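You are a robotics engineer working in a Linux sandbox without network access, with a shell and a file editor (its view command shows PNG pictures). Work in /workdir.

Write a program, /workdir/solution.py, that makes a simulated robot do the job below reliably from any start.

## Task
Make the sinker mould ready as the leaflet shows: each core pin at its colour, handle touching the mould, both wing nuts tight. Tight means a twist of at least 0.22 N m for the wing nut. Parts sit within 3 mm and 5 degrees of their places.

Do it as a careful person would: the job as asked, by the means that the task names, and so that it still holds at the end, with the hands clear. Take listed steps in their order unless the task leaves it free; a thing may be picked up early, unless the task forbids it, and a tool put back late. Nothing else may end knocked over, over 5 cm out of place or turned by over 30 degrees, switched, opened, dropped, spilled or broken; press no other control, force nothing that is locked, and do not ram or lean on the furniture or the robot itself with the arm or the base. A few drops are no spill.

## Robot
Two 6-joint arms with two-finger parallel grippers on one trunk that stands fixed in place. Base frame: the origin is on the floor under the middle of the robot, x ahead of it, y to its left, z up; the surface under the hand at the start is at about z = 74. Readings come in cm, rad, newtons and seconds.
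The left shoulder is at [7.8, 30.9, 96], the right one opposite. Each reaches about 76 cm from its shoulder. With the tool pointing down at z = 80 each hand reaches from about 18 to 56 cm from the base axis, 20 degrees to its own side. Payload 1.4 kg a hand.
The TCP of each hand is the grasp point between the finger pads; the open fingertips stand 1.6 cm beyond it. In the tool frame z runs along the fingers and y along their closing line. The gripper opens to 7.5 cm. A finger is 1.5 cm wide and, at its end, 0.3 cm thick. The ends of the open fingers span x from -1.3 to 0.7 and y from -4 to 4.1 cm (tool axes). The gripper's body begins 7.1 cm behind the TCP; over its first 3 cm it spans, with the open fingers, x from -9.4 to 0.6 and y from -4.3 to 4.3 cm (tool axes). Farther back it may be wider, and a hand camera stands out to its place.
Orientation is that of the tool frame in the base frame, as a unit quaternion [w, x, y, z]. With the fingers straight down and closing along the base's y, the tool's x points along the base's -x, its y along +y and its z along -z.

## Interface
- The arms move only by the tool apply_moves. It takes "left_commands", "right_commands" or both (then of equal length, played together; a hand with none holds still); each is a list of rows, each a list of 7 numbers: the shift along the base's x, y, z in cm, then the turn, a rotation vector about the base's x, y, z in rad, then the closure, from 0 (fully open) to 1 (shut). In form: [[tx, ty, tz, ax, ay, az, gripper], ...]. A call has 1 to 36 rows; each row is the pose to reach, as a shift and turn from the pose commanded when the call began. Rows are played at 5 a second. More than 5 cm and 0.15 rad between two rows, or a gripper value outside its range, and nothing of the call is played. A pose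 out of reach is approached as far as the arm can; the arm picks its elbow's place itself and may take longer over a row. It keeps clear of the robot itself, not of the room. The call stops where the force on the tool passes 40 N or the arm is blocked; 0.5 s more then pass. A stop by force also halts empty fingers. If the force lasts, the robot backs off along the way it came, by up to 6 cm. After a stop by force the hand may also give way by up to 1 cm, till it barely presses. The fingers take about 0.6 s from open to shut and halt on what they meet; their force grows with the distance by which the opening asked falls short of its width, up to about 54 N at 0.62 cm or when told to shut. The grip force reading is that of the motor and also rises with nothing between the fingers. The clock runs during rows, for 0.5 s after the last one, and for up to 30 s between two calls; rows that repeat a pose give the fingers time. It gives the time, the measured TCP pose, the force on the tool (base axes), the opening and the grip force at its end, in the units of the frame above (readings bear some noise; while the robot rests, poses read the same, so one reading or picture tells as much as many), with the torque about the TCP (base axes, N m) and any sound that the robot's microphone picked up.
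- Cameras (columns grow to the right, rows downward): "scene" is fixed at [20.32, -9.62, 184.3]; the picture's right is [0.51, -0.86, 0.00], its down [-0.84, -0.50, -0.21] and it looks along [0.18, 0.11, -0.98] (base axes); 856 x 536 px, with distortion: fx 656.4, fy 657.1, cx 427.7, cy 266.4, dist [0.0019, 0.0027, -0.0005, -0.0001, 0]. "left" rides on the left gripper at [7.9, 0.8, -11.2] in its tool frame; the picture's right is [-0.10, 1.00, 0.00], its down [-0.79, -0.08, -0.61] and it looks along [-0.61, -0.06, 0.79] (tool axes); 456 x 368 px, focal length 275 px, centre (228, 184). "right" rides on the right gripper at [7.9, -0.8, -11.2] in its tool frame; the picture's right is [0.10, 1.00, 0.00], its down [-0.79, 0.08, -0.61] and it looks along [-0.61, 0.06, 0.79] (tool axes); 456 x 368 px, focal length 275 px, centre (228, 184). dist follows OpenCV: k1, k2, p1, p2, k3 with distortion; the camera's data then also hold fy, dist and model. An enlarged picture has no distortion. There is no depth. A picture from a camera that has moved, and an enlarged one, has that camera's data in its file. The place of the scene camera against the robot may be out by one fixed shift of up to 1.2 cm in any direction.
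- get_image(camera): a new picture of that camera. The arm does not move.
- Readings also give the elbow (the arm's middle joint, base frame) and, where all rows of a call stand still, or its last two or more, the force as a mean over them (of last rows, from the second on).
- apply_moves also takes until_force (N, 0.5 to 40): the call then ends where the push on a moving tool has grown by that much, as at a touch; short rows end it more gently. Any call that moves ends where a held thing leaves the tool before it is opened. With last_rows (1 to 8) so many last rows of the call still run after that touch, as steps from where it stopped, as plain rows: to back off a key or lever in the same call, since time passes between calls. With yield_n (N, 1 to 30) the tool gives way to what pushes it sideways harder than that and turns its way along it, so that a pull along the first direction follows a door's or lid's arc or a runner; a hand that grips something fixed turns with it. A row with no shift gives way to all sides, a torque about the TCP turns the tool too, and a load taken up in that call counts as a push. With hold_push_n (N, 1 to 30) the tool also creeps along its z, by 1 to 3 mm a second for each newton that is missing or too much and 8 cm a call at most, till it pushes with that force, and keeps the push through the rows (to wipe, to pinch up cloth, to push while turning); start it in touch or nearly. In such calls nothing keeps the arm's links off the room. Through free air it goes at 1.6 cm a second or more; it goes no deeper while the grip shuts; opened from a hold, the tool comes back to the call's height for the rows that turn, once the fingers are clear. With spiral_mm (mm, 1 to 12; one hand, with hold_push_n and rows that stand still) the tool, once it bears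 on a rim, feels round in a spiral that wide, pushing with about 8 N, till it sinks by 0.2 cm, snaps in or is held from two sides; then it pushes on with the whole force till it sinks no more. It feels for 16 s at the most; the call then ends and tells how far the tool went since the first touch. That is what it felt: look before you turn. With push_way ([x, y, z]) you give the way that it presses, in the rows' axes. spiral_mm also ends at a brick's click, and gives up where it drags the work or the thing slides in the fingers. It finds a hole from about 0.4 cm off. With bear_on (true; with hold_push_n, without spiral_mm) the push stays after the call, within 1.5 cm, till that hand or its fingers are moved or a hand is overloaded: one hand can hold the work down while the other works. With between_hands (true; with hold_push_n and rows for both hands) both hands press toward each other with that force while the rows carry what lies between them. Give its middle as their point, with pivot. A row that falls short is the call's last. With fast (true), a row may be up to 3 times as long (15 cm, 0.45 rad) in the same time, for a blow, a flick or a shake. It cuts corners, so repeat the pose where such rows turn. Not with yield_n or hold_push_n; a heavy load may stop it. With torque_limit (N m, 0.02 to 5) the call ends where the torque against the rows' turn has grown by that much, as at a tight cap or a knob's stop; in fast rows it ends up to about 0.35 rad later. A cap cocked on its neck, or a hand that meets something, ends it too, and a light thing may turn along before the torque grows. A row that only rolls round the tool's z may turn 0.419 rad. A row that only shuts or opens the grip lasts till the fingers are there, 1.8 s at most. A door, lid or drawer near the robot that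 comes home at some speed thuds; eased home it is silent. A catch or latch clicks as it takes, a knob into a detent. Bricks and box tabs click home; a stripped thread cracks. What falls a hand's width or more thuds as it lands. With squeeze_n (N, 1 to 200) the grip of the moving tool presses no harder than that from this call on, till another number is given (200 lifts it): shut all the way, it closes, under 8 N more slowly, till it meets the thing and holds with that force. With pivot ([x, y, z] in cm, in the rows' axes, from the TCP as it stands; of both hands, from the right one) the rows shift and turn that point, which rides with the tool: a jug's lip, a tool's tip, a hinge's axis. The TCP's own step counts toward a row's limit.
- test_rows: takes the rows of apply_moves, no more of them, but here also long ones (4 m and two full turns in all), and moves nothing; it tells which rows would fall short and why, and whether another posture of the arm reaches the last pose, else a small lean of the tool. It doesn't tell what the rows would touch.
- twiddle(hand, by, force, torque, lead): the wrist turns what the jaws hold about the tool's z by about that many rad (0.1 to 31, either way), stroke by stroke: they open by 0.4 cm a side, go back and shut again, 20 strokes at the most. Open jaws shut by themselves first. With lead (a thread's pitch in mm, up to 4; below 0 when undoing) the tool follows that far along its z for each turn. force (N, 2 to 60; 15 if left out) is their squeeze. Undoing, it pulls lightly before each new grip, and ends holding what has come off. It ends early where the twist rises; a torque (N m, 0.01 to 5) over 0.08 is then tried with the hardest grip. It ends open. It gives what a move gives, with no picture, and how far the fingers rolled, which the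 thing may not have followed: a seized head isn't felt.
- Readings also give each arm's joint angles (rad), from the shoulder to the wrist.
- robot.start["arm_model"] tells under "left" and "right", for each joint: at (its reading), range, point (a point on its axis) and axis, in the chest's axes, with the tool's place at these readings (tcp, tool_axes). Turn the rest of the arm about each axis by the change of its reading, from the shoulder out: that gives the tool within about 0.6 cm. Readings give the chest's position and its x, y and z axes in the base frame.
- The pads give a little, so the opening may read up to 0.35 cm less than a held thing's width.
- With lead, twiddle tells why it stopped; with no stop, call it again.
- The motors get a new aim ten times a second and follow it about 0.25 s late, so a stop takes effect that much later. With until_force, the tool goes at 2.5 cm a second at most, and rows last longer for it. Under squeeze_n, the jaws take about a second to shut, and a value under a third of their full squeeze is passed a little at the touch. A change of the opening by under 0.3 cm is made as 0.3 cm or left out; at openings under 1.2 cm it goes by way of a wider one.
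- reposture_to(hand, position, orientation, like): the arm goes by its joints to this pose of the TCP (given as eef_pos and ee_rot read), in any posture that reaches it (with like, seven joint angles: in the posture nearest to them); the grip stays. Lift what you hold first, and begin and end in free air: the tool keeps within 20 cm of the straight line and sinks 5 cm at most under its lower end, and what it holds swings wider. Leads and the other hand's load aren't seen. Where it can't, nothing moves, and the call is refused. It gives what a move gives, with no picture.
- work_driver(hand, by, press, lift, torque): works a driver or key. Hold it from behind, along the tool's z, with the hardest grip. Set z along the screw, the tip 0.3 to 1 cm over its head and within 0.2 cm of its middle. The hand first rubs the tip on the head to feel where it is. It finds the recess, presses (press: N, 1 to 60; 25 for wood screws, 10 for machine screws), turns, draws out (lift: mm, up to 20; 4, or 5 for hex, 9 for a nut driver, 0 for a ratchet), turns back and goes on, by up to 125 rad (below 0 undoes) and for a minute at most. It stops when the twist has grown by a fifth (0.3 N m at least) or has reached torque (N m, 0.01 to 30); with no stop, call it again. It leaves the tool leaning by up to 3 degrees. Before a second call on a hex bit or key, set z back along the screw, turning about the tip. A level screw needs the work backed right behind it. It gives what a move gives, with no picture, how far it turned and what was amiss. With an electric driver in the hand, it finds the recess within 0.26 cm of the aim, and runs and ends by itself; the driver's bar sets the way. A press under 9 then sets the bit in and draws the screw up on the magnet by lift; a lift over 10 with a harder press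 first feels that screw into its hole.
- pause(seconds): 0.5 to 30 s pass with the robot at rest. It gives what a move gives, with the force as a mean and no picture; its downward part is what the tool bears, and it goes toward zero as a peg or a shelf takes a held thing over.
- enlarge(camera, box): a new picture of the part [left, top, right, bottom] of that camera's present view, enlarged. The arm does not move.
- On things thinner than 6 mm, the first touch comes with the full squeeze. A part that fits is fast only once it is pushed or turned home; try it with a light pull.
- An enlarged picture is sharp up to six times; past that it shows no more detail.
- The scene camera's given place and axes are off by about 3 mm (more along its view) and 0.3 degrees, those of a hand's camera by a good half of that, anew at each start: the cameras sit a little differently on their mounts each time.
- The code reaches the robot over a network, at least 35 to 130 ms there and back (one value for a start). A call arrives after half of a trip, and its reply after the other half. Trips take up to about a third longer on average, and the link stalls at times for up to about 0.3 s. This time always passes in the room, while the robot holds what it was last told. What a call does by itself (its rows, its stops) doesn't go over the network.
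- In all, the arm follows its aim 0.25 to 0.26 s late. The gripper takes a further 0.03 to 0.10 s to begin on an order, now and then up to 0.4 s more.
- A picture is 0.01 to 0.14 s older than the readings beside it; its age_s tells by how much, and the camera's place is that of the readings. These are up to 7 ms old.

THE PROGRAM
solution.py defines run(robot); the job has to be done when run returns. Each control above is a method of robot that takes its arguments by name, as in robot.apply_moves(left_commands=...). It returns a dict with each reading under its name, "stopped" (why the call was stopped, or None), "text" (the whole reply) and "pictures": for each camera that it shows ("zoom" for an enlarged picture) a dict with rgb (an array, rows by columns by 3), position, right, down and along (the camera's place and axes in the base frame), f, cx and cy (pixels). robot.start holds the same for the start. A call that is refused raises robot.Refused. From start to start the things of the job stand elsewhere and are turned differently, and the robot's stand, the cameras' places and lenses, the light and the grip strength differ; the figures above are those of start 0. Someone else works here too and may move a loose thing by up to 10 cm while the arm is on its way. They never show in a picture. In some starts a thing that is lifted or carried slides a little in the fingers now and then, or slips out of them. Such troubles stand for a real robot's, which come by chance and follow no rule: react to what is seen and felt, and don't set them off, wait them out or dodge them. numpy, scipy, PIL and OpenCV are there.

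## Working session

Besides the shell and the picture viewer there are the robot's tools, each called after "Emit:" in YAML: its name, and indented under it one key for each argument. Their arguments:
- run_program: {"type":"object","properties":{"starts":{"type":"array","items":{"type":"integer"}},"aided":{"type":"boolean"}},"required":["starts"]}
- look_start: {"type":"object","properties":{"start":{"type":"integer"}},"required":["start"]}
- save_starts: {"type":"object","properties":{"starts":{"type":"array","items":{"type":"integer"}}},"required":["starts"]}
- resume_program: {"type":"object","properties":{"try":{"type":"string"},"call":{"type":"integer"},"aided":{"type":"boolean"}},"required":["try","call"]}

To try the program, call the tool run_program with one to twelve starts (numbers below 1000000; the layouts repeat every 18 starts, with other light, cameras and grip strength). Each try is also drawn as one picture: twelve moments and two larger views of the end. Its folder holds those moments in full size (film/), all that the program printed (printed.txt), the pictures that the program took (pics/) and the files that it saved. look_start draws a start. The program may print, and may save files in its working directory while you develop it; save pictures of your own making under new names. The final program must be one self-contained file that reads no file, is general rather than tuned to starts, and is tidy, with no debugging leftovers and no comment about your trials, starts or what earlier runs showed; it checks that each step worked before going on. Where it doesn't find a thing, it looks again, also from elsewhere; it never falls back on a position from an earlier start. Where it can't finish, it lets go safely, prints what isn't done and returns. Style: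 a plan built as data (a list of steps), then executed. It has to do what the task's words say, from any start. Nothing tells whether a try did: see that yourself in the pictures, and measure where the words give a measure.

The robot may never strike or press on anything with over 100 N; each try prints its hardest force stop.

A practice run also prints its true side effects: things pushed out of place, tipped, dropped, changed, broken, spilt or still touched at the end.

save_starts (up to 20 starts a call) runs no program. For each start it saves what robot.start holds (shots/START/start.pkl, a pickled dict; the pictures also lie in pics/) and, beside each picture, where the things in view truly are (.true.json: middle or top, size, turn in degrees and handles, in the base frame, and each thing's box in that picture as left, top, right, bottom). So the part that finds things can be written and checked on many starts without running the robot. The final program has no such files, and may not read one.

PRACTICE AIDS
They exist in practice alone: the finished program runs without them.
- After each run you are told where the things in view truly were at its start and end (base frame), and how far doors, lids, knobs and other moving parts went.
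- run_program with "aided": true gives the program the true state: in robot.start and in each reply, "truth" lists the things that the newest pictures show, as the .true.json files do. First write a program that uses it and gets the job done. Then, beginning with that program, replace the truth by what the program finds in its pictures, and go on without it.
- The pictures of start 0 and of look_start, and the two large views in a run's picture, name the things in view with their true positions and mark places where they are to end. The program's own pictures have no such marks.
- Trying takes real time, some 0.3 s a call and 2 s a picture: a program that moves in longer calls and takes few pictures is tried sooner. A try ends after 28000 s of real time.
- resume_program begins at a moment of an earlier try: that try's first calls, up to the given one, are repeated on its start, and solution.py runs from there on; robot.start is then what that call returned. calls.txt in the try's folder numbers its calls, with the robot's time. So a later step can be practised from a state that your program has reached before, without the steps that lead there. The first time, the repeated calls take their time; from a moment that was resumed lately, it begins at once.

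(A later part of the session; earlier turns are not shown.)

```bash
cd /workdir/dev; cat p95_job.py; cat p92_nuts.py
```

```text
# ---------------------------------------------------------------- the job

# A step: the part that it is about, if any, that part's seat in the mould's frame, the method that gets it there,
# and the titles of the earlier steps whose parts it covers.
Step = namedtuple('Step', 'title part seat method covers', defaults=[()])

# How a part goes in: the heights over its seat at which it enters, is surely in, and may be let go;
# then the height from which it is lowered, and the tolerances there across (cm) and in its turn (degrees).
Entry = namedtuple('Entry', 'meets caught releases approach')
ENTRIES = {'dowel': Entry(1.6, 0.95, [0.8], (0.35, 0.05, 1.5)),
           'top': Entry(STUD_TOP, STUD_TOP - 0.8, [0.2, 0.7, 1.2, 1.8, 2.4], (0.5, 0.06, (1, 1, 0.3))),
           'washer': Entry(1.9, 1.25, [1.0], (0.35, 0.06, 2)),
           'nut': Entry(0.8, 0.2, [0.0], (0.35, 0.06, 2))}
GONE = np.full(6, 99.0)


class Job(Slider):
    """Carries out steps, and keeps track of which of them hold."""

    def __init__(self, robot):
        super().__init__(robot)
        self.plan, self.done = [], {}

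    # The methods of the steps.

    def draw_mould(self, step):
        """Slides the mould to where the arms work well, as far as the table before it is free."""
        way = min(self.lanes(self.mould, self.mould.T[0, 3] - HANDY).values())
        if way > 2.5:
            self.slide_to(self.mould, self.mould.T @ frame(-way * EY), self.pull)
        self.done[step.title] = self.mould

    def draw_board(self, step):
        """Slides the clamp board nearer while the top lies on it beyond the arms' reach."""
        board = self.clamp_board
        for top in 2 * self.loose('top'):
            if self.rides_on(top, board) and not self.hold_for(top, top.T, top.T):
                for thing, way in self.lanes(board, 6).items():
                    if way < 6 and thing in self.parts:
                        self.move_aside(thing)
                self.slide_to(board, board.T @ frame(-min(self.lanes(board, 6).values()) * EY), self.pull)
        self.done[step.title] = board

    def put_back(self, step, fixture):
        if not self.slide_to(fixture, self.origins[fixture.name] @ frame(-1.5 * EY), self.shove):
            raise Trouble('the %s would not slide back' % fixture.name)
        self.done[step.title] = fixture

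    def return_mould(self, step):
        self.put_back(step, self.mould)

    def return_board(self, step):
        self.put_back(step, self.clamp_board)

    def hold_for(self, part, pose, goal, firm=False):
        """A move that grips a part in a pose and lets go of it at a goal, or None."""
        return best_move(list(self.arms.values()), part.kind, pose, lambda held: [(goal, 0)], self.obstacles(part), firm=firm)

    def bring(self, step, rises):
        """Takes up the step's part. Gives the arm, the seat as the part is turned, and the height and opening at which to let go."""
        alike = SPINS if step.part == 'nut' else KINDS[step.part].alike
        move = self.fetch(step.part, [(self.mould.T @ shifted(step.seat, rise * EZ) @ turn, rise - rises[0]) for rise in rises for turn in alike])
        goal = inv(self.mould.T) @ move.goal
        return move.arm, frame(step.seat[:3, 3], goal), goal[2, 3] - step.seat[2, 3], move.release

    def hover(self, arm, goal):
        self.travel(arm, self.mould.T @ goal @ inv(self.held))

    def put_on(self, step):
        """Lets a part down into its hole or over its studs."""
        entry = ENTRIES[step.part]
        arm, seat, rise, opening = self.bring(step, entry.releases)
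        self.hover(arm, shifted(seat, (entry.meets + 2.5) * EZ))
        point = seat[:3, 3] * (1, 1, 0) + EZ * (0 if step.part == 'dowel' else STUD_TOP)
        self.engage(arm, shifted(seat, entry.meets * EZ), point, entry.meets - entry.caught, entry.approach)
        if step.part == 'top':
            self.sink(arm, shifted(seat, rise * EZ))
        if step.part == 'nut':
            seat = flat(*seat[:3, 3], yaw_of(self.placed(arm)))
        self.leave(arm, step, seat, opening)

    def lay_in(self, step):
        """Lays a pin in its groove and slides it in."""
        arm, seat, _, opening = self.bring(step, [0.0])
        self.hover(arm, shifted(seat, 2.5 * EZ))
        for _ in range(4):
            self.align(arm, shifted(seat, -0.4 * EY), seat[:3, 3] * (1, 0, 0), 0.45, 0.05, (2, 2, 0.6))
            arm.feel(2)
            arm.feel(1.5, 1.5)
            self.watch(arm, seat[:3, 3])
            miss = gap(self.placed(arm), seat)
            if abs(miss[0]) < 0.15 and miss[2] < 0.25:
                self.slide_in(arm, seat)
                return self.leave(arm, step, seat, opening)
        raise Trouble('the %s would not lie in its groove' % step.part)

    def slide_in(self, arm, seat):
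        """Pushes the pin in the hand along its groove till its handle touches the mould."""
        for force in (3, 4, 6):
            arm.push(self.mould.T[:3, :3] @ vec(0, force, -1))
            self.watch(arm, seat[:3, 3])
            if self.placed(arm)[1, 3] > seat[1, 3] - 0.1:
                return

    def tighten(self, step):
        nut = self.done[step.covers[-1]]
        self.screw_down(nut, self.mould.T @ step.seat)
        self.done[step.title] = nut

    def leave(self, arm, step, seat, opening):
        """Lets go of the step's part on its seat."""
        part = self.holding
        self.let_go(arm, opening)
        part.put(self.mould, self.mould.T @ seat, spread_of(0.03, 0.5))
        part.home, self.done[step.title] = True, part

    # Checks and repairs.

    def miss(self, arm, part):
        """How far a part is off its seat, as a nudge in the mould's axes, seen from where the arm last looked.

        It is GONE if the part does not show where it should, and None if too little of that place shows."""
        view, others = self.close_up(arm, part)
        if part.name == 'dowel' and any(other.name == 'top' for other in self.done.values()):
            end = apply(part.T, [0.25 * spin[:3, 0] + 1.4 * EZ * np.sign(part.T[2, 2]) for spin in SPINS])
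            if not view.inside(view.project(end)).all() or arm.gripper()[0].blocks(arm.tool(), view.camera[:3, 3], end, 0.2).any():
                return None
            return np.zeros(6) if paint_at(view, end) else GONE
        if len(edges(view, part.shape, part.T, others)) < (350 if part.name == 'top' else 45):
            return None
        if part.name == 'nut':
            return np.zeros(6) if self.read_nut(arm, part) and part.local[2, 3] < STUD_TOP - 0.5 else GONE
        leeway = spread_of((0.04, 0.4, 0.08) if part.kind.name == 'pin' else (0.04, 0.04, 0.4), 4, self.mould.T)
        spread = leeway + self.mould.doubt(arm, part.middle())
        seen = max((sight(view, others, part.shape, part.T, spread, reach) for reach in (0, 0.6)), key=lambda s: s.quality * s.count)
        return turned_by(self.mould.T).T @ gap(seen.T, part.T) if seen.quality > (0.45 if part.name == 'washer' else 0.6) else GONE

    def inspect(self, part):
        """The part's miss, looked at again from other sides while it seems to be off its seat."""
        misses = []
        for bearing in (None, 0, 30, -30):
            if bearing is not None:
                self.go_and_see(part.middle(), 30 if part.name == 'top' else 20, bearing)
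            miss = self.miss(self.active, part) if self.active else None
            if miss is not None:
                if seated(part, miss):
                    return miss
                misses.append(miss)
        return min(misses, key=norm, default=np.zeros(6))

    def ease_down(self, arm, seat):
        """Levels the top in the hand over the pins' handles, and lowers it."""
        arm.payload = KINDS['top'].mass
        for _ in range(2):
            arm.line_to(self.mould.T @ shifted(seat, vec(0, 0.2, 1.3)) @ inv(self.held), 0.25, free=False)
            self.watch(arm, seat[:3, 3])
        self.sink(arm, shifted(seat, 0.2 * EZ))

    def regrip(self, part, miss, rise, method):
        """Grips a part that is off its seat, and brings it to so high over that by a method. Tells whether an arm could."""
        seat, pose = part.local, nudge(part.T, turned_by(self.mould.T) @ miss)
        move = self.hold_for(part, pose, shifted(part.T, rise * EZ), firm=True)
        if move:
            part.put(self.mould, pose, spread_of((0.04, 0.15, 0.08), 1, self.mould.T))
            try:
                self.grasp(part, move)
                method(move.arm, seat)
                self.let_go(move.arm, move.release)
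            except Trouble:
                self.recover()
            part.put(self.mould, self.mould.T @ seat, spread_of(0.03, 0.5))
            self.look(move.arm)
        return move is not None

    def mend(self, part, miss, attempt):
        """Brings a pin or the top home if it is just short of its seat. Tells whether that was tried."""
        if part.name == 'top' and norm(miss[:2]) < 0.4 and miss[2] < 2:
            if attempt > 1 or not self.regrip(part, miss, 0.2, self.ease_down):
                self.look(self.press(vec(np.clip(-300 * miss[4], -6, 6), np.clip(30 * miss[3], -1.7, 1.7), TOP_THICK)))
            return True
        short = part.kind.name == 'pin' and max(abs(miss[0]), abs(miss[2])) < 0.2 and abs(miss[1]) < 1.5
        return short and self.regrip(part, miss * (0, 1, 0, 0, 0, 0), 0, self.slide_in)

    def sits(self, part):
        """Whether the part is on its seat, after some mending if it needs that and is not clamped."""
        miss = self.inspect(part)
        for attempt in range(0 if any(step.method is Job.tighten and step.title in self.done for step in self.plan) else 5):
            if not seated(part, miss) and self.mend(part, miss, attempt):
                miss = self.inspect(part)
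        return seated(part, miss / 2)

    def review(self, titles):
        """Makes sure that the parts of these steps are on their seats, and finds those that are not."""
        astray = []
        if self.active and titles:
            self.look(self.active)
        for part, title in {self.done[title]: title for title in titles}.items():
            if not self.sits(part):
                self.undo(part)
                self.refind(part)
                astray.append(title)
        if astray:
            raise Trouble('not as it should be: ' + '; '.join(astray))

    def undo(self, part):
        """Counts the steps about this part as not done."""
        self.done = {title: other for title, other in self.done.items() if other is not part}
        part.home, self.mould.closed = False, self.mould.closed and part.name != 'top'

    def move_aside(self, part):
        """Moves a part to a free piece of the table. Tells whether an arm could."""
        kind, arms = part.kind, list(self.arms.values())
        for rest, spot in itertools.product(kind.rests, self.free_spots(part)):
            move = best_move(arms, kind, part.T, functools.partial(set_downs, kind, rest, spot, part.T), self.obstacles(part))
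            if move:
                self.undo(part)
                self.pick(part, move)
                self.set_down(move.arm, move.goal, move.release, at_rest(kind, rest, move.goal, spot))
                return True
        return False

    def uncover(self, step):
        """Takes off what has been put over a step's seat."""
        for later in reversed(self.plan):
            if later.title in self.done and step.title in later.covers:
                part = self.done[later.title]
                if part.name == 'nut' and part.local[2, 3] < 2.3:
                    raise Trouble('the nut over it is screwed on')
                self.uncover(later)
                if not self.move_aside(part):
                    raise Trouble('the %s over it cannot be taken off' % part.name)

    def clear_mould(self, step):
        """Takes off what has fallen on the mould, unless it is the very part that the step needs."""
        over = apply(self.mould.T, [(x, y, z) for x in range(-12, 13) for y in range(-4, 3) for z in (0.5, 1.9)])
        for part in [part for part in self.parts if not part.home]:
            if self.loose(step.part) != [part] and part.shape.distances(part.T, over).min() < 0.4:
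                self.move_aside(part)

    # The run.

    def carry_out(self, plan):
        """Does the first step that does not hold, till all do or one keeps failing. One that fits no part is then passed over."""
        self.plan, troubles = plan, Counter()
        while True:
            step = next((step for step in plan if step.title not in self.done and (step.part or troubles[step.title] < 2)), None)
            try:
                if step is None:
                    return self.review([step.title for step in plan if step.part not in (None, 'dowel')])
                if troubles[step.title] in (2, 4):
                    self.check_fixtures(self.fixtures)
                self.clear_mould(step)
                self.uncover(step)
                self.review(step.covers)
                step.method(self, step)
                self.review([step.title, *step.covers] if step.part else [])
                self.mould.closed |= step.part == 'top'
            except Trouble as trouble:
                title = step.title if step else 'last look'
                print('%s: %s' % (title, trouble))
                troubles[title] += 1
                self.recover()
                if troubles[title] > 6:
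                    return


def seated(part, miss):
    if part.kind.name == 'pin':
        return miss[1] > -0.14 and norm(miss[:3]) < 0.22 and norm(miss[[3, 5]]) < rad(2.5)
    shift, tilt = {'top': (0.14, 2), 'washer': (0.4, 12)}.get(part.name, (0.2, 4))
    return norm(miss[:3]) < shift and norm(miss[3:5]) < rad(tilt)


def make_plan(colours):
    """The leaflet's steps, for the colours of the labels from left to right."""
    dowels = [Step(side + ' dowel in its hole', 'dowel', frame(HOLES[side] - 0.2 * EZ), Job.put_on) for side in SIDE]
    pins = [Step('%s pin in groove %d' % (colour, i + 1), colour + ' pin', frame((GROOVES[i], -2.8, 0), turn_between(EZ, EY)), Job.lay_in)
            for i, colour in enumerate(colours)]
    top = [Step('top on the mould', 'top', frame(), Job.put_on, [step.title for step in dowels + pins])]
    washers = [Step(side + ' washer on its stud', 'washer', frame(STUDS[side] + 1.6 * EZ), Job.put_on, [top[0].title])
               for side in SIDE]
    nuts = [Step(side + ' nut on its stud', 'nut', frame(STUDS[side] + 2.5 * EZ), Job.put_on, [washer.title])
            for side, washer in zip(SIDE, washers)]
    tight = [Step(side + ' nut tight', 'nut', frame(STUDS[side] + 1.8 * EZ), Job.tighten, [*nut.covers, nut.title])
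             for side, nut in zip(SIDE, nuts)]
    near = [Step('mould within reach for the ' + parts, None, None, Job.draw_mould) for parts in ('dowels', 'pins')]
    return [near[0], *dowels, near[1], *pins,
            Step('top within reach', None, None, Job.draw_board), *top, Step('clamp board in its place', None, None, Job.return_board),
            *washers, *nuts, *tight, Step('mould in its place', None, None, Job.return_mould)]


def run(robot):
    job, plan = Job(robot), None
    for _ in range(2):
        try:
            plan = plan or make_plan(job.take_stock())
        except Trouble as trouble:
            print('looking over the bench: %s' % trouble)
            job.recover()
    if plan:
        job.carry_out(plan)
    for arm in job.arms.values():
        with contextlib.suppress(Trouble):
            job.park(arm)
    undone = [step.title for step in plan if step.title not in job.done] if plan else ['the whole job']
    print('Not done: ' + '; '.join(undone) if undone else 'The mould is ready.')
# ---------------------------------------------------------------- screwing the wing nuts

NOTCH, PITCH = rad(6), 0.125
TWIST = 0.45


def nut_grip(at, heading, lean, tips):
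    """The tool frame that holds an upright nut by its hub or across the tips of its wings."""
    return tool_for(at + (1.27 if tips else 0.7) * EZ, rot(EZ * heading)[:, 1], lean, 0.6 if tips else 0.42)


Stroke = namedtuple('Stroke', 'notches quarters lean')


class Wrench:
    """The strokes that an arm can make round a stud. A stroke begins with the hand so many quarter turns from the wings."""

    def __init__(self, arm, at, things):
        self.arm, self.sweeps = arm, {}
        for lean in np.radians([0, 8, 15, 22, 28, 34, 40, 46]):
            grips = [nut_grip(at, k * NOTCH, lean, False) for k in range(60)]
            free = [strain(arm, T) < 3 + 4 * lean and clearance(T, 2.0, things) > 0.05 for T in grips]
            self.sweeps[lean] = [next(n for n in range(61) if n == 60 or not free[k - n]) - 1 for k in range(60)]

    def best(self, wings, enough=30):
        """The stroke from a heading of the wings that goes far enough, with an easy lean and by the hub if it can."""
        k = round(wings / NOTCH)
        strokes = [Stroke(sweeps[(k + 15 * quarters) % 60], quarters, lean) for lean, sweeps in self.sweeps.items() for quarters in range(4)]
        return max(strokes, key=lambda s: min(s.notches, enough) - 4 * abs(s.lean - rad(15)) - 2 * (s.quarters % 2))

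    def worth(self):
        """The least number of notches to a stroke."""
        return min(self.best(k * NOTCH).notches for k in range(30))


class Fitter(Hands):
    """Screws nuts down."""

    def read_nut(self, arm, nut):
        """Measures the height and the heading of a nut on its stud. Tells whether it is there."""
        view, others = self.close_up(arm, nut)
        spread = spread_of((0.02, 0.02, 0.12), (0.7, 0.7, 8)) + self.mould.doubt(arm, nut.middle())
        seen = sight(view, others, NUT, nut.T, spread, 0.3)
        if seen.quality < 0.8:
            tries = [sight(view, others, NUT, nut.T @ spin, spread + spread_of((0, 0, 0.25), 0), 0.4) for spin in SPINS[:12]]
            seen = max(tries, key=lambda s: s.quality * s.count)
        if seen.quality < 0.55:
            return False
        nut.put(self.mould, flat(*nut.T[:2, 3], (seen.T[2, 3] + nut.T[2, 3]) / 2, yaw_of(seen.T)), seen.spread)
        return True

    def take_hold(self, wrench, nut, enough):
        """Grips the nut, and gives the angle through which it can be turned from there."""
        arm, lift = wrench.arm, 0.0
        for _ in range(6):
            wings = yaw_of(nut.T)
            stroke = wrench.best(wings, enough)
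            tips = stroke.quarters % 2
            width, heading = TIPS if tips else HUB, wings + stroke.quarters * math.pi / 2
            arm.closure = 1 - (width + 2.7) / JAWS
            self.travel(arm, shifted(nut_grip(nut.T[:3, 3], heading, stroke.lean, tips), 2.2 * EZ))
            self.look(arm, (nut.middle(), 9))
            if not self.read_nut(arm, nut):
                raise Trouble('the nut is not on its stud')
            if abs(wrap(yaw_of(nut.T) - wings, math.pi)) > rad(6 if tips else 22):
                continue
            target = nut_grip(nut.T[:3, 3] + lift * EZ, heading, stroke.lean, tips)
            arm.line_to(shifted(target, 0.1 * EZ), 0.6)
            arm.settle(target, (0, 0, 1), 0.16, 0.14, 3)
            arm.grip(0)
            if -0.4 < arm.width - width < 0.2:
                return stroke.notches * NOTCH
            lift += 0.15 if arm.width > width else -0.15
            self.let_go(arm, width + 2.7)
        raise Trouble('the nut could not be gripped')

    def turn_nut(self, arm, nut, angle, pace):
        """Turns the gripped nut on by an angle. Tells whether the twist rose to its limit before that."""
        start, axis, n = arm.tool(), frame(nut.T[:3, 3]), int(angle / pace) + 1
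        turns = [flat(0, 0, -PITCH * a / (2 * math.pi), -a) for a in np.linspace(0, angle, n + 1)[1:]]
        try:
            arm.follow([arm.joints_for(axis @ turn @ inv(axis) @ start) for turn in turns], free=False, torque_limit=TWIST)
            limited = False
        except Stopped as stop:
            if 'torque' not in str(stop):
                raise
            limited = True
        done = max(0.0, angle + wrap(yaw_of(start @ inv(arm.tool())) - angle) - limited * rad(25))
        nut.put(self.mould, nut.T @ flat(0, 0, -PITCH * done / (2 * math.pi), -done), nut.spread)
        return limited

    def screw_down(self, nut, seat):
        """Turns a nut that is on its stud, stroke by stroke, till it is on its seat and twice stands up to the full twist."""
        wrench = max((Wrench(arm, seat[:3, 3], self.obstacles(nut)) for arm in self.arms.values()), key=Wrench.worth)
        if wrench.worth() < 4:
            raise Trouble('neither arm can reach round the nut')
        arm, limited, total = wrench.arm, 0, 0.0
        while total < 2 * math.pi * 1.5 / PITCH:
            angle = self.take_hold(wrench, nut, 12 if limited else 30)
            height, wings = nut.T[2, 3] - seat[2, 3], yaw_of(nut.T)
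            limited = limited + 1 if self.turn_nut(arm, nut, angle, 0.12 if height > 0.1 else 0.07) else 0
            self.let_go(arm, arm.width + 2.8)
            total += max(angle, 1.0)
            if limited > 1:
                self.look(arm, (nut.middle(), 9))
                if self.read_nut(arm, nut) and abs(wrap(wings - yaw_of(nut.T), math.pi)) < rad(12):
                    if height > 0.25:
                        raise Trouble('the nut is stuck above its seat')
                    return
        raise Trouble('the nut does not get tight')
```

```bash
cd /workdir/dev; cat p80_work.py
```

```text
# ---------------------------------------------------------------- looking at the bench

SURVEY = ((44, 20, 99, -15, 15), (44, 40, 99, 10, 15), (36, 42, 98, 15, 3), (37, 16, 98, -25, 3))
LOOK_AGAIN = ((50, 30, 97, 0, 22), (44, 8, 95, -35, 20), (38, 50, 97, 35, 10), (28, 28, 95, 0, 0), (28, 8, 93, -45, 0))
PARK = (27, 48, 97, 30, 5)
TRAVEL = 87.0


class OutOfSight(Trouble):
    """No camera can be brought to look at a place."""


class Bench:
    """The arms, and what is known of the things before them."""

    def __init__(self, robot):
        self.robot, self.belief = robot, Belief()
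        self.arms = {hand: Arm(robot, self.belief, hand) for hand in SIDE}
        self.mould = Fixture(self.belief, 'mould', MOULD, TABLE + BLOCK)
        self.pin_board = Fixture(self.belief, 'pin board', PIN_BOARD, TABLE)
        self.clamp_board = Fixture(self.belief, 'clamp board', CLAMP_BOARD, TABLE)
        self.fixtures = (self.mould, self.pin_board, self.clamp_board)
        self.parts, self.active, self.holding, self.held = [], None, None, None
        self.last_seen, self.origins, self.leaflet = vec(45, 0, TABLE), {}, flat(85, 0, TABLE, -math.pi / 2)

    def things(self, but=None):
        """(shape, frame) of all that is known, bar one thing and what is in the hand."""
        known = [f for f in self.fixtures if f.found] + [p for p in self.parts if p is not self.holding]
        return [(thing.shape, thing.T) for thing in known if thing is not but]

    def obstacles(self, but=None):
        return self.things(but) + [(LEAFLET, self.leaflet)]

    def in_view(self, arm, but=None):
        """All that may hide a thing from the arm's camera."""
        carried_along = [(self.holding.shape, arm.tool() @ self.held)] if self.holding not in (None, but) else []
        return [arm.gripper()] + carried_along + self.things(but)

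    def first_solid(self, points, but=None):
        """The first of the points that lies in the table or in one of the large things."""
        inside = [shape.distances(T, points) <= 0 for shape, T in self.things(but) if shape.radius > 10]
        return points[np.any(inside + [points[:, 2] <= TABLE], axis=0).argmax()]

    def floor_under(self, point, but=None):
        """The height of the surface that bears a part at a point."""
        for board, nests in ((self.pin_board, HOLDERS), (self.clamp_board, np.subtract(WASHER_PEGS, WASHER_THICK / 2 * EZ))):
            for nest in apply(board.T, nests):
                if board.found and norm((nest - point)[:2]) < 0.7:
                    return nest[2]
        column = np.outer(np.arange(TABLE + 4.625, TABLE - 0.1, -0.05), EZ) + point * (1, 1, 0)
        return float(np.median([self.first_solid(column + 0.6 * S[:3, 0], but)[2] for S in SPINS[::5]])) + 0.025

    def nearest_fixture(self, point):
        return min((f for f in self.fixtures if f.found), key=lambda f: norm(f.T[:3, 3] - point))

    # Getting about.

    def raised(self, arm, T):
        """T at travelling height, drawn in toward the shoulder as far as it has to be. A heavy thing is kept low and near."""
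        heavy, inward = arm.payload > HEAVY, (shoulder(arm.hand) - T[:3, 3]) * (1, 1, 0)
        T = shifted(T, max(0.0, TRAVEL - 2 * heavy - T[2, 3]) * EZ)
        for d in np.array([0, 0.7, 1.5, 2.5, 4]) + heavy * np.clip(norm(inward) - 48, 0, 5):
            if strain(arm, shifted(T, d * unit(inward))) < math.inf:
                return shifted(T, d * unit(inward))
        return T

    def park(self, arm):
        arm.swing_to(self.raised(arm, arm.tool()), posed(arm.hand, *PARK))
        if self.active is arm:
            self.active = None

    def travel(self, arm, T):
        """Brings the arm to T over everything, once the other arm is out of the way."""
        if self.active not in (None, arm):
            self.park(self.active)
        if self.active is None:
            arm.resync()  # A stop of either arm resets the commanded poses of both.
        self.active = arm
        start = arm.tool()
        way = gap(T, start)
        near = norm(way[:2]) < 1.5 and norm(way[3:]) < 0.2
        via = [self.raised(arm, end) for end in (start, T) if end[2, 3] < TRAVEL - (3 if arm.payload > HEAVY else 0.5) and not near]
        arm.swing_to(*via, T)

    def vantage(self, arm, point, distance, bearing=0.0):
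        """A tool frame from which the camera has a clear view of a point, turned by about bearing degrees."""
        to = point - shoulder(arm.hand)
        options = []
        for turn, lean, far in itertools.product((0, 20, -20), (0, 10, 20, 30, 40), (0, 3, 7, 12)):
            R = rot(EZ * (math.atan2(to[1], to[0]) + rad(bearing + turn))) @ rot(-EY * rad(lean)) @ DOWN
            T = frame(point - R @ (arm.eye()[:3, 3] + (distance + far) * vec(-0.35, 0, 0.94)), R)
            if T[2, 3] > TABLE + 9.5:
                options.append((strain(arm, T) + far / 4 + abs(turn) / 20, len(options), T))
        for cost, _, T in sorted(options, key=lambda option: option[:2]):
            if cost < math.inf and clearance(T, arm.width, self.obstacles()) > 1:
                return cost, T
        return math.inf, None

    def go_and_see(self, point, distance, bearing=0.0, arm=None):
        """Takes a picture of a point with the arm that does it best, and returns that arm."""
        options = [(*self.vantage(a, point, distance, bearing), a) for a in ([arm] if arm else self.arms.values())]
        cost, T, arm = min(options, key=lambda option: option[0] + (option[2] is not self.active))
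        if cost == math.inf:
            raise OutOfSight('no view of %s' % np.round(point))
        self.travel(arm, T)
        self.look(arm)
        return arm

    # Fixtures.

    def look(self, arm, close=None):
        """Takes a picture, and corrects the belief by the fixtures in it. Tells which of them it saw.

        close is a point and a size for an enlarged picture as well."""
        views = [arm.picture()] + ([arm.zoom(*close)] if close else [])
        arm.views, seen = views, []
        for fixture in sorted(self.fixtures, key=lambda f: norm(f.T[:3, 3] - arm.tool()[:3, 3])):
            if fixture.found and (not seen or arm.tool()[2, 3] > TRAVEL):
                fitted = fixture.measure(arm, views, self.in_view(arm, fixture))
                if fitted:
                    fixture.accept(arm, fitted)
                    seen.append(fixture)
        return seen

    def overview(self, arm):
        """The arm's last picture, with a mask of what the hand hides."""
        view = arm.wide.moved(arm.camera())
        return view, cv2.dilate(silhouette(view, *arm.gripper()), np.ones((7, 7)))

    def survey(self, arm, poses):
        """Overviews from above."""
        pictures = []
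        for pose in poses:
            self.travel(arm, posed(arm.hand, *pose))
            self.look(arm)
            arm.check_mount(arm.wide)
            pictures.append(self.overview(arm))
        return pictures

    def sweeps(self, near):
        """Sets of overviews, taken as they are asked for: first round a point, then of the whole bench."""
        with contextlib.suppress(OutOfSight):
            yield [self.overview(self.go_and_see(near, 32, bearing)) for bearing in (30, -30)]
        for poses in (SURVEY, LOOK_AGAIN):
            for arm in sorted(self.arms.values(), key=lambda a: -SIDE[a.hand] * near[1]):
                yield self.survey(arm, poses)

    def locate(self, fixture, arm, pictures):
        """Finds a fixture in the pictures and makes sure of it from nearer by."""
        taken = [f.T for f in self.fixtures if f.found and f is not fixture]

        def free(x, y):
            return functools.reduce(np.logical_and, [np.hypot(x - T[0, 3], y - T[1, 3]) > 18 for T in taken], x > 32)

        guesses = [sketch_search(view, hidden, SKETCHES[fixture.name], fixture.z, free) for view, hidden in pictures]
        for _, guess in sorted(guesses, key=lambda g: -g[0])[:3]:
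            fixture.found = False
            T = self.vantage(arm, guess[:3, 3], 36)[1]
            if T is None:
                continue
            self.travel(arm, T)
            view = arm.picture()
            guess = sketch_search(*self.overview(arm), SKETCHES[fixture.name], fixture.z, free)[1]
            fits = []
            for turn in (0, 4, -4, 8, -8):
                fixture.forget(guess @ flat(0, 0, 0, rad(turn)))
                fits.append(fixture.measure(arm, [view], self.in_view(arm, fixture)))
            fitted = max(filter(None, fits), key=lambda f: f.quality * math.sqrt(f.count), default=None)
            if fitted and fitted.count > 90:
                fixture.forget(fitted.T)
                fixture.accept(arm, fitted)
                return True
        return False

    def find(self, arm, *fixtures):
        """Searches for fixtures with this arm, and with the other and from other sides if need be."""
        for poses in (SURVEY, LOOK_AGAIN):
            for seeker in sorted(self.arms.values(), key=lambda a: a is not arm):
                pictures = self.survey(seeker, poses)
                for fixture in fixtures:
                    if not fixture.found and self.locate(fixture, seeker, pictures):
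                        self.calibrate(seeker, fixture)
                if all(fixture.found for fixture in fixtures):
                    return
        raise Trouble('the %s could not be found' % next(f.name for f in fixtures if not f.found))

    def calibrate(self, arm, fixture):
        """Looks at a fixture from several sides."""
        for x, distance, bearing in ((0, 30, 40), (6, 19, 0), (0, 26, -40), (-6, 19, 10)):
            with contextlib.suppress(OutOfSight):
                self.go_and_see(apply(fixture.T, (x, 0, 0)), distance, bearing, arm)

    def find_leaflet(self):
        """Finds the leaflet that stands behind the mould, so that the hands keep off it."""
        self.leaflet = self.mould.T @ frame((0, 15, -BLOCK))
        for bearing in (0, 25, -25):
            arm = self.go_and_see(apply(self.mould.T, (0, 9, 0)), 40, bearing)
            view, hidden = self.overview(arm)
            T = sketch_search(view, hidden, SKETCHES['leaflet'], TABLE, lambda x, y: (x > self.mould.T[0, 3]) & (abs(y) < 40))[1]
            seen = sight(view, self.in_view(arm), LEAFLET, T, spread_of((1.5, 1.5, 0.2), (0.3, 0.3, 4)), 1.5)
            if seen.quality > 0.6 and seen.count > 50:
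                self.leaflet = seen.T
                return

    def check_fixtures(self, fixtures):
        """Searches anew for those of the fixtures that do not show where they were."""
        for fixture in fixtures:
            looks = (self.go_and_see(fixture.T[:3, 3], 32, bearing) for bearing in (0, 30, -30))
            if not fixture.found or not any(fixture.measure(arm, arm.views, self.in_view(arm, fixture)) for arm in looks):
                fixture.found = False
                self.find(self.active, fixture)

    # Loose parts.

    def add_part(self, name, T, spread):
        self.parts.append(Part(name, self.nearest_fixture(T[:3, 3]), T, spread))
        return self.parts[-1]

    def settled(self, part, seen):
        """The sighting, put right by the surface that the part rests on if it lies in a pose of rest."""
        T, floor = seen.T, self.floor_under(apply(seen.T, part.shape.solids[0].middle), part)
        for rest in part.kind.rests:
            tip = righting(part.kind, rest, T)
            miss = vec(floor + rest[2, 3] - T[2, 3], tip[0], tip[1])
            S = seen.spread[2:5, 2:5] + np.diag([0.12, rad(2), rad(2)]) ** 2
            if miss @ np.linalg.solve(S, miss) < 12:
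                gain = seen.spread[:, 2:5] @ np.linalg.inv(S)
                return seen._replace(T=nudge(T, gain @ miss), spread=seen.spread - gain @ seen.spread[2:5])
        return seen

    def close_up(self, arm, part):
        view = arm.zoom(part.middle(), CLOSE_UPS[part.name]) if part.shape.radius < 10 else arm.wide.moved(arm.camera())
        return view, self.in_view(arm, part)

    def observe(self, arm, part, reach=0.7):
        """Corrects a part's pose from where the arm last looked. Tells whether the part is there."""
        view, others = self.close_up(arm, part)
        spread = part.spread + part.anchor.doubt(arm, part.middle())
        seen = sight(view, others, part.shape, part.T, spread, reach)
        if seen.quality < 0.75:
            wider = sight(view, others, part.shape, part.T, spread + spread_of(0.4, 2), reach + 0.7)
            seen = wider if wider.quality > seen.quality + 0.12 else seen
        if seen.quality < 0.55 or seen.count < 20:
            return False
        part.put(part.anchor, *self.settled(part, seen)[:2])
        return True

    def decoys(self, view, look):
        """A mask of where known things show that may pass for a part with this look."""
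        known = [(LEAFLET, self.leaflet), (LABELS, self.mould.T)] + [(STRIPE, part.T) for part in self.parts if part.name == 'top']
        known = known[:1 if look is ANY else None] + [(part.shape, part.T) for part in self.parts if part.kind.look is look]
        width = 2 * round(0.45 * view.f / (view.camera[2, 3] - TABLE)) + 1
        return cv2.dilate(np.max([silhouette(view, shape, T) for shape, T in known], axis=0), np.ones((width, width)))

    def has_room(self, shape, T):
        """Whether a part can lie so, for the table, the labels and the other parts."""
        core = shape.solids[0]
        others = [(part.shape, part.T) for part in self.parts] + [(LABELS, self.mould.T)]
        room = min(other.distances(at, apply(T, core.middle[None]))[0] for other, at in others)
        return room > -0.5 * core.distance(core.middle) and apply(T, shape.points)[:, 2].min() > TABLE - 1

    def leads(self, pictures, name, near):
        """Points of surfaces over which a part of this name may show, bar known things; the most promising first."""
        found, look = [], KINDS[name].look
        for view, hidden in pictures:
            hidden = hidden | self.decoys(view, look)
            if name == 'top':
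                sketched = sketch_search(view, hidden | silhouette(view, MOULD, self.mould.T), SKETCHES['top'], TABLE, lambda x, y: x > 20, 90)
                guesses = [sketched] + [(0.8, T) for T in stripes(view, hidden, TABLE + 1)]
                marks = [(score, view.project(T[:3, 3] + TOP_THICK * EZ)) for score, T in guesses]
            else:
                marks = rings(view, hidden) if name == 'washer' else spots(view, hidden, look)
            for strength, pixel in marks:
                ray = view.on_level(pixel, TABLE + 0.8) - view.camera[:3, 3]
                point = self.first_solid(view.camera[:3, 3] - 0.8 * EZ + np.outer(np.linspace(0.5, 1.01, 120), ray))
                if 20 < point[0] < 82 and abs(point[1]) < 72:
                    found.append((strength / (1 + norm((point - near)[:2]) / 30), point))
        points = [part.middle() for part in self.parts if part.kind.look is look]
        known = len(points)
        for _, point in sorted(found, key=lambda f: -f[0]):
            if all(norm((point - other)[:2]) > (2 if i < known else 3) for i, other in enumerate(points)):
                points.append(point)
        return points[known:]

    def guesses(self, arm, point, names):
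        """A view round a point of a surface, and the likeliest (name, pose) of a part that lies there."""
        if names == ['top']:
            view, hidden = self.overview(arm)
            T = sketch_search(view, hidden, SKETCHES['top'], point[2], lambda x, y: np.hypot(x - point[0], y - point[1]) < 10, 90)[1]
            poses = [T @ flat(x, 0, 0, turn) for x in (0, 3, -3) for turn in (0, math.pi)]
            tips = [frame((0, -2.8, 0.9), rot(EX * rad(angle))) @ frame((0, 2.8, -0.9)) for angle in (0, 22, -22)]
            poses += [T @ tip for z in (0.5, 3, 5.5) for T in stripes(view, hidden, TABLE + z) for tip in tips if norm((T[:3, 3] - point)[:2]) < 13]
            return view, [('top', T) for T in poses]
        view = arm.zoom(point + 0.8 * EZ, max(CLOSE_UPS[name] for name in names) + 2)
        look = KINDS[names[0]].look
        hidden = self.decoys(view, look)
        ranked = [(score, name, T) for name in names
                  for score, T in match(view, hidden, KINDS[name].shape, look, likely_poses(KINDS[name], point), 2.2)[:8]]
        return view, [(name, T) for _, name, T in sorted(ranked, key=lambda r: -r[0])]

    def recognise(self, point, names):
        """Looks at a place from two sides, and gives the part of one of these names that lies there, or None."""
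        arm, views, guesses, large = None, [], [], names == ['top']
        for bearing in (28, -28):
            if guesses and not large:
                point = apply(guesses[0][1], KINDS[guesses[0][0]].shape.solids[0].middle)
            point = vec(*point[:2], self.floor_under(point))
            arm = self.go_and_see(point, 34 if large else 18, bearing, arm)
            view, likely = self.guesses(arm, point, names)
            guesses += [(name, T, len(views)) for name, T in likely]
            views.append((view, self.in_view(arm)))
        best, found = 0.0, None
        for name, T, first in guesses:
            shape, seen, fits = KINDS[name].shape, Sighting(T, spread_of((1.0, 1.0, 1.0 if large else 0.5), 15), 0, 0), []
            for turn, reach in enumerate((1.3 if large else 0.2, 1.3, 1.0, 1.0)):
                seen = sight(*views[(first + turn) % 2], shape, seen.T, seen.spread + spread_of(0.15, 0.5), reach)
                fits.append(seen)
            score, count = fits[2].quality * fits[3].quality, fits[2].count + fits[3].count
            likely = score > 0.5 and count > 400 if large else score > 0.3
            if likely and score * math.sqrt(count) > best and self.has_room(shape, seen.T):
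                best, found = score * math.sqrt(count), (name, seen)
        if found is None:
            return None
        part = self.add_part(found[0], found[1].T, found[1].spread)
        part.put(part.anchor, *self.settled(part, found[1])[:2])
        return part

    def loose(self, name):
        return [part for part in self.parts if part.name == name and not part.home]

    def missing(self, name):
        return STOCK[name] - sum(part.name == name for part in self.parts)

    def hunt(self, name, near, count):
        """Searches the bench, beginning near a point, for so many more parts of this name."""
        look, left = KINDS[name].look, self.missing(name) - count
        for pictures in self.sweeps(near) if count else ():
            for point in self.leads(pictures, name, near)[:4]:
                if all(norm((point - p.middle())[:2]) > 2 for p in self.parts if p.kind.look is look):
                    with contextlib.suppress(OutOfSight):
                        self.recognise(point, [other for other in KINDS if KINDS[other].look is look and self.missing(other)])
                if self.missing(name) <= left:
                    return

    def refind(self, part):
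        """Forgets a part's pose, and looks for it afresh: where it was, then all round."""
        self.parts.remove(part)
        self.last_seen = part.middle()
        with contextlib.suppress(OutOfSight):
            if self.recognise(self.last_seen, [part.name]):
                return
        self.hunt(part.name, self.last_seen, 1)

    def expect(self, arm, name, T, spread):
        """The part, if it shows where it is kept."""
        part = self.add_part(name, T, spread)
        if not self.observe(arm, part):
            self.parts.remove(part)

    def stock_pins(self):
        board = self.pin_board
        for slots in (SLOTS[:3], SLOTS[3:]):
            arm = self.go_and_see(board.T[:3, :3] @ vec(slots[1][0, 3], -2, 2) + board.T[:3, 3], 24, arm=self.arms['left'])
            for slot in slots:
                handle = apply(board.T @ slot, np.outer(np.linspace(-2.5, -0.6, 9), EZ))
                colour = paint_at(arm.wide.moved(arm.camera()), handle)
                if colour:
                    self.expect(arm, colour + ' pin', board.T @ slot, spread_of((0.1, 0.3, 0.1), 2, board.T))
        arm = self.go_and_see(apply(board.T, (0, 6, 2)), 22, arm=self.arms['left'])
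        for at in HOLDERS:
            self.expect(arm, 'dowel', board.T @ frame(at + 1.4 * EZ), spread_of((0.08, 0.08, 0.03), 2))

    def stock_clamps(self):
        board = self.clamp_board
        arm = self.go_and_see(apply(board.T, (-3, 1, 2)), 30, arm=self.arms['right'])
        self.expect(arm, 'top', board.T @ TOP_REST, spread_of((0.4, 0.4, 0.1), (0.5, 0.5, 2)))
        for at in WASHER_PEGS:
            self.expect(arm, 'washer', board.T @ frame(at), spread_of(0.1, 1))

    def read_labels(self):
        """The colour of each groove's label."""
        for bearing in (0, 25, -25):
            arm = self.go_and_see(apply(self.mould.T, (0, -5, -2)), 26, bearing)
            face = np.array([(x, y, 0) for x in np.linspace(-1.1, 1.1, 9) for y in (-0.55, -0.3, 0, 0.3)])
            colours = [paint_at(arm.wide.moved(arm.camera()), apply(self.mould.T, label_place(i) + face), 0.05) for i in range(6)]
            if all(colours.count(colour) == STOCK[colour + ' pin'] for colour in TINTS):
                return colours
        raise Trouble('the labels could not be read')

    def take_stock(self):
        """Finds the fixtures and the parts, and gives the labels' colours."""
        left, right = self.arms['left'], self.arms['right']
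        self.parts = []
        for arm in (left, right):
            arm.resync()
            self.park(arm)
        self.find(right, self.mould, self.clamp_board)
        self.find_leaflet()
        colours = self.read_labels()
        self.stock_clamps()
        self.find(left, self.pin_board)
        self.calibrate(left, self.mould)
        self.origins = {fixture.name: fixture.T for fixture in self.fixtures}
        self.stock_pins()
        for name, kind in KINDS.items():
            self.hunt(name, (self.pin_board if kind.name in ('dowel', 'pin') else self.clamp_board).T[:3, 3], self.missing(name))
        return colours
```

```bash
cd /workdir/dev; W=200 N=60 ./L 043_start108 795 830; cat common.py | head -80
```

```text
[796 633s] < miss nut [0. 0. 0.][0. 0. 0.] [([-11.43, -0.7, 3.5], 0, 148)] 
[797 633s] < miss washer [-0.02 -0.03 -0.07][0.1 0.1 0. ] [([-11.33, -0.7, 1.6], 0, 211)] 
[797 633s] CHECKPOINT before right nut on its stud
[799 633s] < miss washer None [([11.38, -0.6, 1.6], 0, 181)] 
[802 635s] < miss washer [-0.06 -0.03 -0.09][0.3 0.1 0. ] [([11.38, -0.6, 1.6], 0, 181)] 
[802 638s] < plan_route nut [ 36.2 -38.5  74.8] tilt 90 yaw -106 right cost 6.5 lean 36 w 4.1 open 6.5 rel 5.5 goal lean 0 goal lean 26 stop [ 30. -18.  74.] 
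[826 648s] X pick Trouble('the fingers closed to 0.9 cm on the nut')
[826 648s] right nut on its stud: the fingers closed to 0.9 cm on the nut
[830 649s] < recover None 
[830 649s] CHECKPOINT before right nut on its stud
import pickle,time,traceback
np.set_printoptions(precision=2,suppress=True,linewidth=170)
exec(open('/workdir/dev/dbg.py').read())
def stock(B,right=True):
    for a in B.arms.values(): a.resync();B.park(a)
    for h,F in(('right',(B.mould,B.clamp_board)),('left',(B.pin_board,))):
        a=B.arms[h];P=B.survey(a,SURVEY)
        for f in F:
            ok=B.locate(f,a,P);log(f.name,ok,f.T[:2,3],round(deg(yaw_of(f.T)),1));B.calibrate(a,f)
        if h=='right': B.labels=B.read_labels();B.stock_clamps()
        else: B.calibrate(a,B.mould);B.stock_pins()
    B.hunt('dowel',2,B.pin_board.T[:3,3]);B.hunt('nut',2,B.clamp_board.T[:3,3])
    for p in B.parts:log(p.name,p.middle().round(1),round(deg(tilt_of(p.T))),round(deg(yaw_of(p.T))))
class Pk(pickle.Pickler):
    def persistent_id(s,o):
        if o is STATE.get('robot'):return 'robot'
        return CONST.get(id(o))
def consts():
    c={'MOULD':MOULD,'PB':PIN_BOARD,'CB':CLAMP_BOARD}
    for k,v in KINDS.items():c['k'+k]=v;c['s'+k]=v.shape
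    return c
CONST={id(v):k for k,v in consts().items()}
def save(B,tag=''):
    STATE['robot']=B.robot;V=[(a,a.__dict__.pop('wide',0),a.__dict__.pop('views',0),a.__dict__.pop('reply')) for a in B.arms.values()]
    Pk(open(f"ck{STATE['calls']}.pkl",'wb')).dump((B.__dict__|{'arms':{h:a.__dict__ for h,a in B.arms.items()}},B.active and B.active.hand) if 0 else plain(B));log('CHECKPOINT',tag)
    for a,w,v,r in V:a.wide,a.views,a.reply=w,v,r
def plain(B):
    fx=list(B.fixtures)
    return dict(x=B.belief.x,P=B.belief.P,arms={h:{k:v for k,v in a.__dict__.items() if k not in('robot','belief')} for h,a in B.arms.items()},
      parts=[dict(p.__dict__,anchor=fx.index(p.anchor)) for p in B.parts],active=B.active and B.active.hand,holding=B.holding and B.parts.index(B.holding),
      rest={k:v for k,v in B.__dict__.items() if k not in('robot','belief','arms','mould','pin_board','clamp_board','fixtures','parts','active','holding','done','plan')},calls=STATE['calls'],done={t:B.parts.index(p) if p in B.parts else -1 for t,p in getattr(B,'done',{}).items()})
def load(robot,cls,f):
    class U(pickle.Unpickler):
        def persistent_load(s,k):return consts()[k]
    d=U(open(f,'rb')).load();st=robot.start;robot.start=pickle.load(open('/workdir/shots/0/start.pkl','rb'));B=cls(robot);robot.start=st
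    B.belief.x,B.belief.P=d['x'],d['P'];STATE['calls']=d['calls']
    for h,a in B.arms.items():a.__dict__.update(d['arms'][h])
    for f in B.fixtures:f.found=True
    for q in d['parts']:
        p=Part.__new__(Part);p.__dict__.update(q);p.anchor=B.fixtures[q['anchor']];B.parts.append(p)
    B.active=B.arms.get(d['active']);B.holding=None if d['holding'] is None else B.parts[d['holding']];B.__dict__.update(d['rest']);B.done={t:B.parts[i] if i>=0 else B.mould for t,i in d.get('done',{}).items()}
    if 'origin' in B.__dict__:
        B.origins={f.name:f.T for f in B.fixtures}|{'mould':B.origin};B.leaflet=B.origin@frame((0,17,-3))
    B.mould.closed=any(p.name=='top' for p in B.done.values())
    return B
def tru(name,B=None,near=None):
    "true centre in the true mould frame"
    if not STATE['truth0']:return ''
    tr=STATE['truth'];m=([t for t in tr if t['name']=='sinker mould'] or [STATE['mould']])[0];M=flat(*m['centre'][:2],77,rad(m['yaw']))@frame((0,2.1,0))
    return [(apply(inv(M),t['centre']).round(2).tolist(),t['tilt'],round(t['yaw']-m['yaw'])) for t in tr if name in t['name'] and norm(apply(inv(M),t['centre']))<16]
def mv(m): return m and f'{m.arm.hand} cost {m.cost:.1f} lean {deg(tilt_of(m.pick@FLIP)):.0f} w {m.width:.1f} open {m.opening:.1f} rel {m.release:.1f} goal lean {deg(tilt_of(m.goal@inv(inv(m.pick)@m.part)@FLIP)) if 0 else 0}'
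def where(B,a): 
    T=inv(B.mould.T)@a.tool()@B.held;return f'{T[:3,3]} z-axis {T[:3,2]} F {a.force}'
```

```bash
cd /workdir/dev; sed -n 803,828p ../runs/043_start108/calls.txt | cut -c1-200; ./r t34.py 043_start108 right 804 826; cat t34.py; cat dbg.py | head -60
```

```text
803 913.9 s apply_moves
804 913.9 s get_image
805 914.0 s enlarge
806 915.9 s apply_moves
807 917.0 s apply_moves
808 918.2 s apply_moves
809 918.3 s get_image
810 918.4 s enlarge
811 920.0 s apply_moves
812 920.1 s get_image
813 920.2 s enlarge
814 921.4 s apply_moves
815 922.6 s apply_moves
816 923.8 s apply_moves
817 925.0 s apply_moves
818 926.3 s apply_moves
819 927.6 s apply_moves
820 928.8 s apply_moves
821 930.0 s apply_moves
822 931.5 s apply_moves
823 932.3 s apply_moves
824 934.1 s apply_moves
825 936.2 s apply_moves
826 937.0 s reposture_to
827 937.9 s apply_moves
828 939.1 s apply_moves
806 app 6 [  -9.6   12.2   63.2 -114.    -6.    -1.3] [ 0.1  0.1 -0.1  0.9  0.1  0.1] 
807 app 3 [  -9.4   12.3   63.1 -114.    -6.5   -1.3] [-0.  -0.   0.1  0.1 -0.3  0. ] 
808 app 3 [  -9.5   12.3   63.1 -114.1   -6.1   -1. ] [-0.3  0.1 -0.   0.1  0.2  0.1] 
811 app 5 [ -10.    16.3   63.8 -118.7   -6.    -1.7] [ 0.2 -0.1  0.6  0.7  0.  -0. ] 
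814 app 3 [ -10.1   17.    64.3 -120.7   -6.    -1.8] [-0.  -0.8 -0.   2.8  0.6  0. ] 
815 app 3 [ -10.1   17.1   64.3 -120.7   -6.2   -1.8] [ 0.2 -0.7  0.1  2.5  0.8 -0. ] 
816 app 3 [  -9.9   17.1   64.3 -120.7   -6.1   -1.8] [-0.  -0.6  0.2  2.1  0.7 -0. ] 
817 app 3 [  -9.8   17.1   64.5 -121.2   -6.1   -1.8] [-0.1 -0.6  0.   2.5  0.7 -0. ] 
818 app 3 [  -9.8   17.1   64.5 -121.1   -6.1   -1.8] [-0.  -0.7 -0.   2.5  0.7  0. ] 
819 app 3 [  -9.8   17.1   64.6 -121.2   -6.    -1.8] [-0.  -0.7 -0.   2.6  0.6  0. ] 
820 app 3 [  -9.8   17.1   64.6 -121.3   -6.    -1.8] [-0.1 -0.7  0.   2.5  0.6  0. ] 
821 app 3 [  -9.8   17.1   64.7 -121.4   -6.    -1.8] [-0.2 -0.7  0.1  2.3  0.7 -0.1] 
822 app 3 [  -9.8   17.1   64.7 -121.4   -6.    -1.8] [ 0.  -0.7  0.1  1.3  0.4  0. ] 
823 app 1 [  -9.8   16.4   64.8 -120.1   -5.5   -1.7] [-0.  -0.1 -0.   0.1  0.   0.1] 
824 app 3 [  -9.8   16.4   64.8 -120.1   -5.5   -1.7] [-0.  -0.1 -0.   0.1  0.   0.1] 
825 app 8 [  -9.4    6.1   62.8 -107.8   -5.9   -1.1] [-0.1 -0.8  0.1 -0.2  0.4 -0.3] 
826 rep 0 [  -9.5    5.3   62.9 -108.    -5.5   -1.5] [-0.1 -0.  -0.   0.1  0.1 -0. ] 
"aim bias from the force readings: t34.py run hand from to step"
import sys,pickle,glob
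exec(open('/workdir/dev/core.py').read())
np.set_printoptions(precision=1,suppress=True,linewidth=170)
def biases(run):
  R=pickle.load(open(glob.glob(f'/workdir/runs/{run}*')[0]+'/rec.pkl','rb'));A={};out=[]
  for i,(n,k,r) in enumerate(R,1):
    if n=='reposture_to':
        h=k['hand'];w,x,y,z=k['orientation'];A[h]=frame(k['position'],Rotation.from_quat([x,y,z,w]).as_matrix());rows=[]
    elif n=='apply_moves':
        h='right' if 'right_commands' in k else 'left';rows=k[h+'_commands'];A[h]=nudge(A[h],np.array(rows[-1][:6]))
    else:continue
    w,x,y,z=r[h+'_ee_rot'];T=frame(r[h+'_eef_pos'],Rotation.from_quat([x,y,z,w]).as_matrix())
    if r['stopped']:A[h]=T
    q=inverse(h,T)[0];aim=inverse(h,A[h])[0]
    tau=jacobian(h,q).T@np.r_[np.array(r[h+'_force'])/100,r[h+'_wrist_torque']]
    out.append((i,h,n[:3],len(rows),np.degrees(aim),np.degrees(q-aim),r['stopped'] or ''))
  return out
if __name__=='__main__' and len(sys.argv)>2:
  for o in biases(sys.argv[1]):
    if o[1]==sys.argv[2] and int(sys.argv[3])<=o[0]<=int(sys.argv[4]):print(o[0],*o[2:])
# development hooks: everything verbose goes to log.txt, overlays to ov/
import os,builtins
LOG=open('log.txt','w');T0=time.time();STATE={'calls':0,'ov':0,'truth':[],'rec':[]}
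def log(*a): builtins.print(f"[{STATE['calls']} {time.time()-T0:.0f}s]",*a,file=LOG,flush=True)
def hook(robot):
    pickle.dump(robot.start,open('start.pkl','wb'));os.makedirs('ov',exist_ok=True);STATE['truth0']=robot.start.get('truth');STATE['mould']=([t for t in STATE['truth0'] or [] if t['name']=='sinker mould'] or [dict(centre=(50,0),yaw=-90)])[0]
    for name in('apply_moves','get_image','enlarge','reposture_to','pause','twiddle'):
        def wrap_(f,name=name):
            def g(**k):
                r=f(**k);STATE['calls']+=1
                if r.get('truth'):
                    STATE['truth']=r['truth']
                    for t in r['truth']:
                        if t['name']=='sinker mould':STATE['mould']=t
                ex=[l for l in r['text'].split('\n') if l and not l.startswith(('stops so far','left_','right_','chest','time_s','left joints','right joints'))]
                if ex and name not in('get_image','enlarge'): log('  !',name,' / '.join(ex)[:300])
                STATE['rec'].append((name,k,{a:b for a,b in r.items() if a not in('text','pictures')}))
                return r
            return g
        setattr(robot,name,wrap_(getattr(robot,name)))
def overlay(views,shape,T,others,tag):
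    ims=[]
    for v in views:
        im=v.rgb[...,::-1].copy()
        for w in v.project(apply(T,edges(v,shape,T,others)[:,:3])): cv2.circle(im,tuple(int(x) for x in (w-.5)*16),9,(0,255,0),-1,cv2.LINE_AA,4)
        ims.append(im)
    STATE['ov']+=1;im=np.hstack(ims);cv2.putText(im,f"{STATE['calls']} {tag}",(3,360),0,.5,(0,255,255),1)
    cv2.imwrite(f"ov/{STATE['calls']:04d}_{STATE['ov']:03d}.jpg",im,[cv2.IMWRITE_JPEG_QUALITY,90])
_measure=Fixture.measure
def measure(self,arm,views,others):
    f=_measure(self,arm,views,others)
    if f:
        d=gap(f.T,self.T);log('  fix',self.name,arm.hand,f'q {f.quality:.2f} n {f.count}',d[:3],np.degrees(d[3:]))
        overlay([v.moved(arm.camera()) for v in views],CLOSED_MOULD if self.closed else self.shape,f.T,[o for o in others if not(self.closed and o[0] is TOP)],f'{self.name} {f.quality:.2f}')
    else:log('  fix',self.name,arm.hand,'none',len(edges(views[0].moved(arm.camera()),self.shape,self.T,others)))
    return f
Fixture.measure=measure
_loosen=Belief.loosen
def loosen(self,part,sigma):
    if part.stop-part.start==3 and np.max(sigma)<9:log('SURPRISE',part,sigma)
    _loosen(self,part,sigma)
Belief.loosen=loosen
def finish():
    pickle.dump(STATE['rec'],open('rec.pkl','wb'));builtins.print('calls',STATE['calls'],'real %.0f s'%(time.time()-T0),'cpu %.0f'%time.process_time())
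_sight=sight
QUIET=[False]
def sight(view,others,shape,T,spread,reach=0.0):
    s=_sight(view,others,shape,T,spread,reach)
    if not QUIET[0]:
        d=gap(s.T,T);log(f'  sight q {s.quality:.2f} n {s.count}',d[:3],np.degrees(d[3:]).round(1),'sd',np.sqrt(np.diag(s.spread))[:3]);overlay([view],shape,s.T,others,f'{s.quality:.2f}')
    return s
_rec=Bench.recognise
def recognise(self,point,names):
    QUIET[0]=True;V=[];z={h:a.zoom for h,a in self.arms.items()}
    for h,a in self.arms.items(): a.zoom=lambda *x,h=h:(V.append(z[h](*x)),V[-1])[1]
    t=time.process_time()
    try:p=_rec(self,point,names)
    finally:
        QUIET[0]=False
        for a in self.arms.values(): del a.zoom
```

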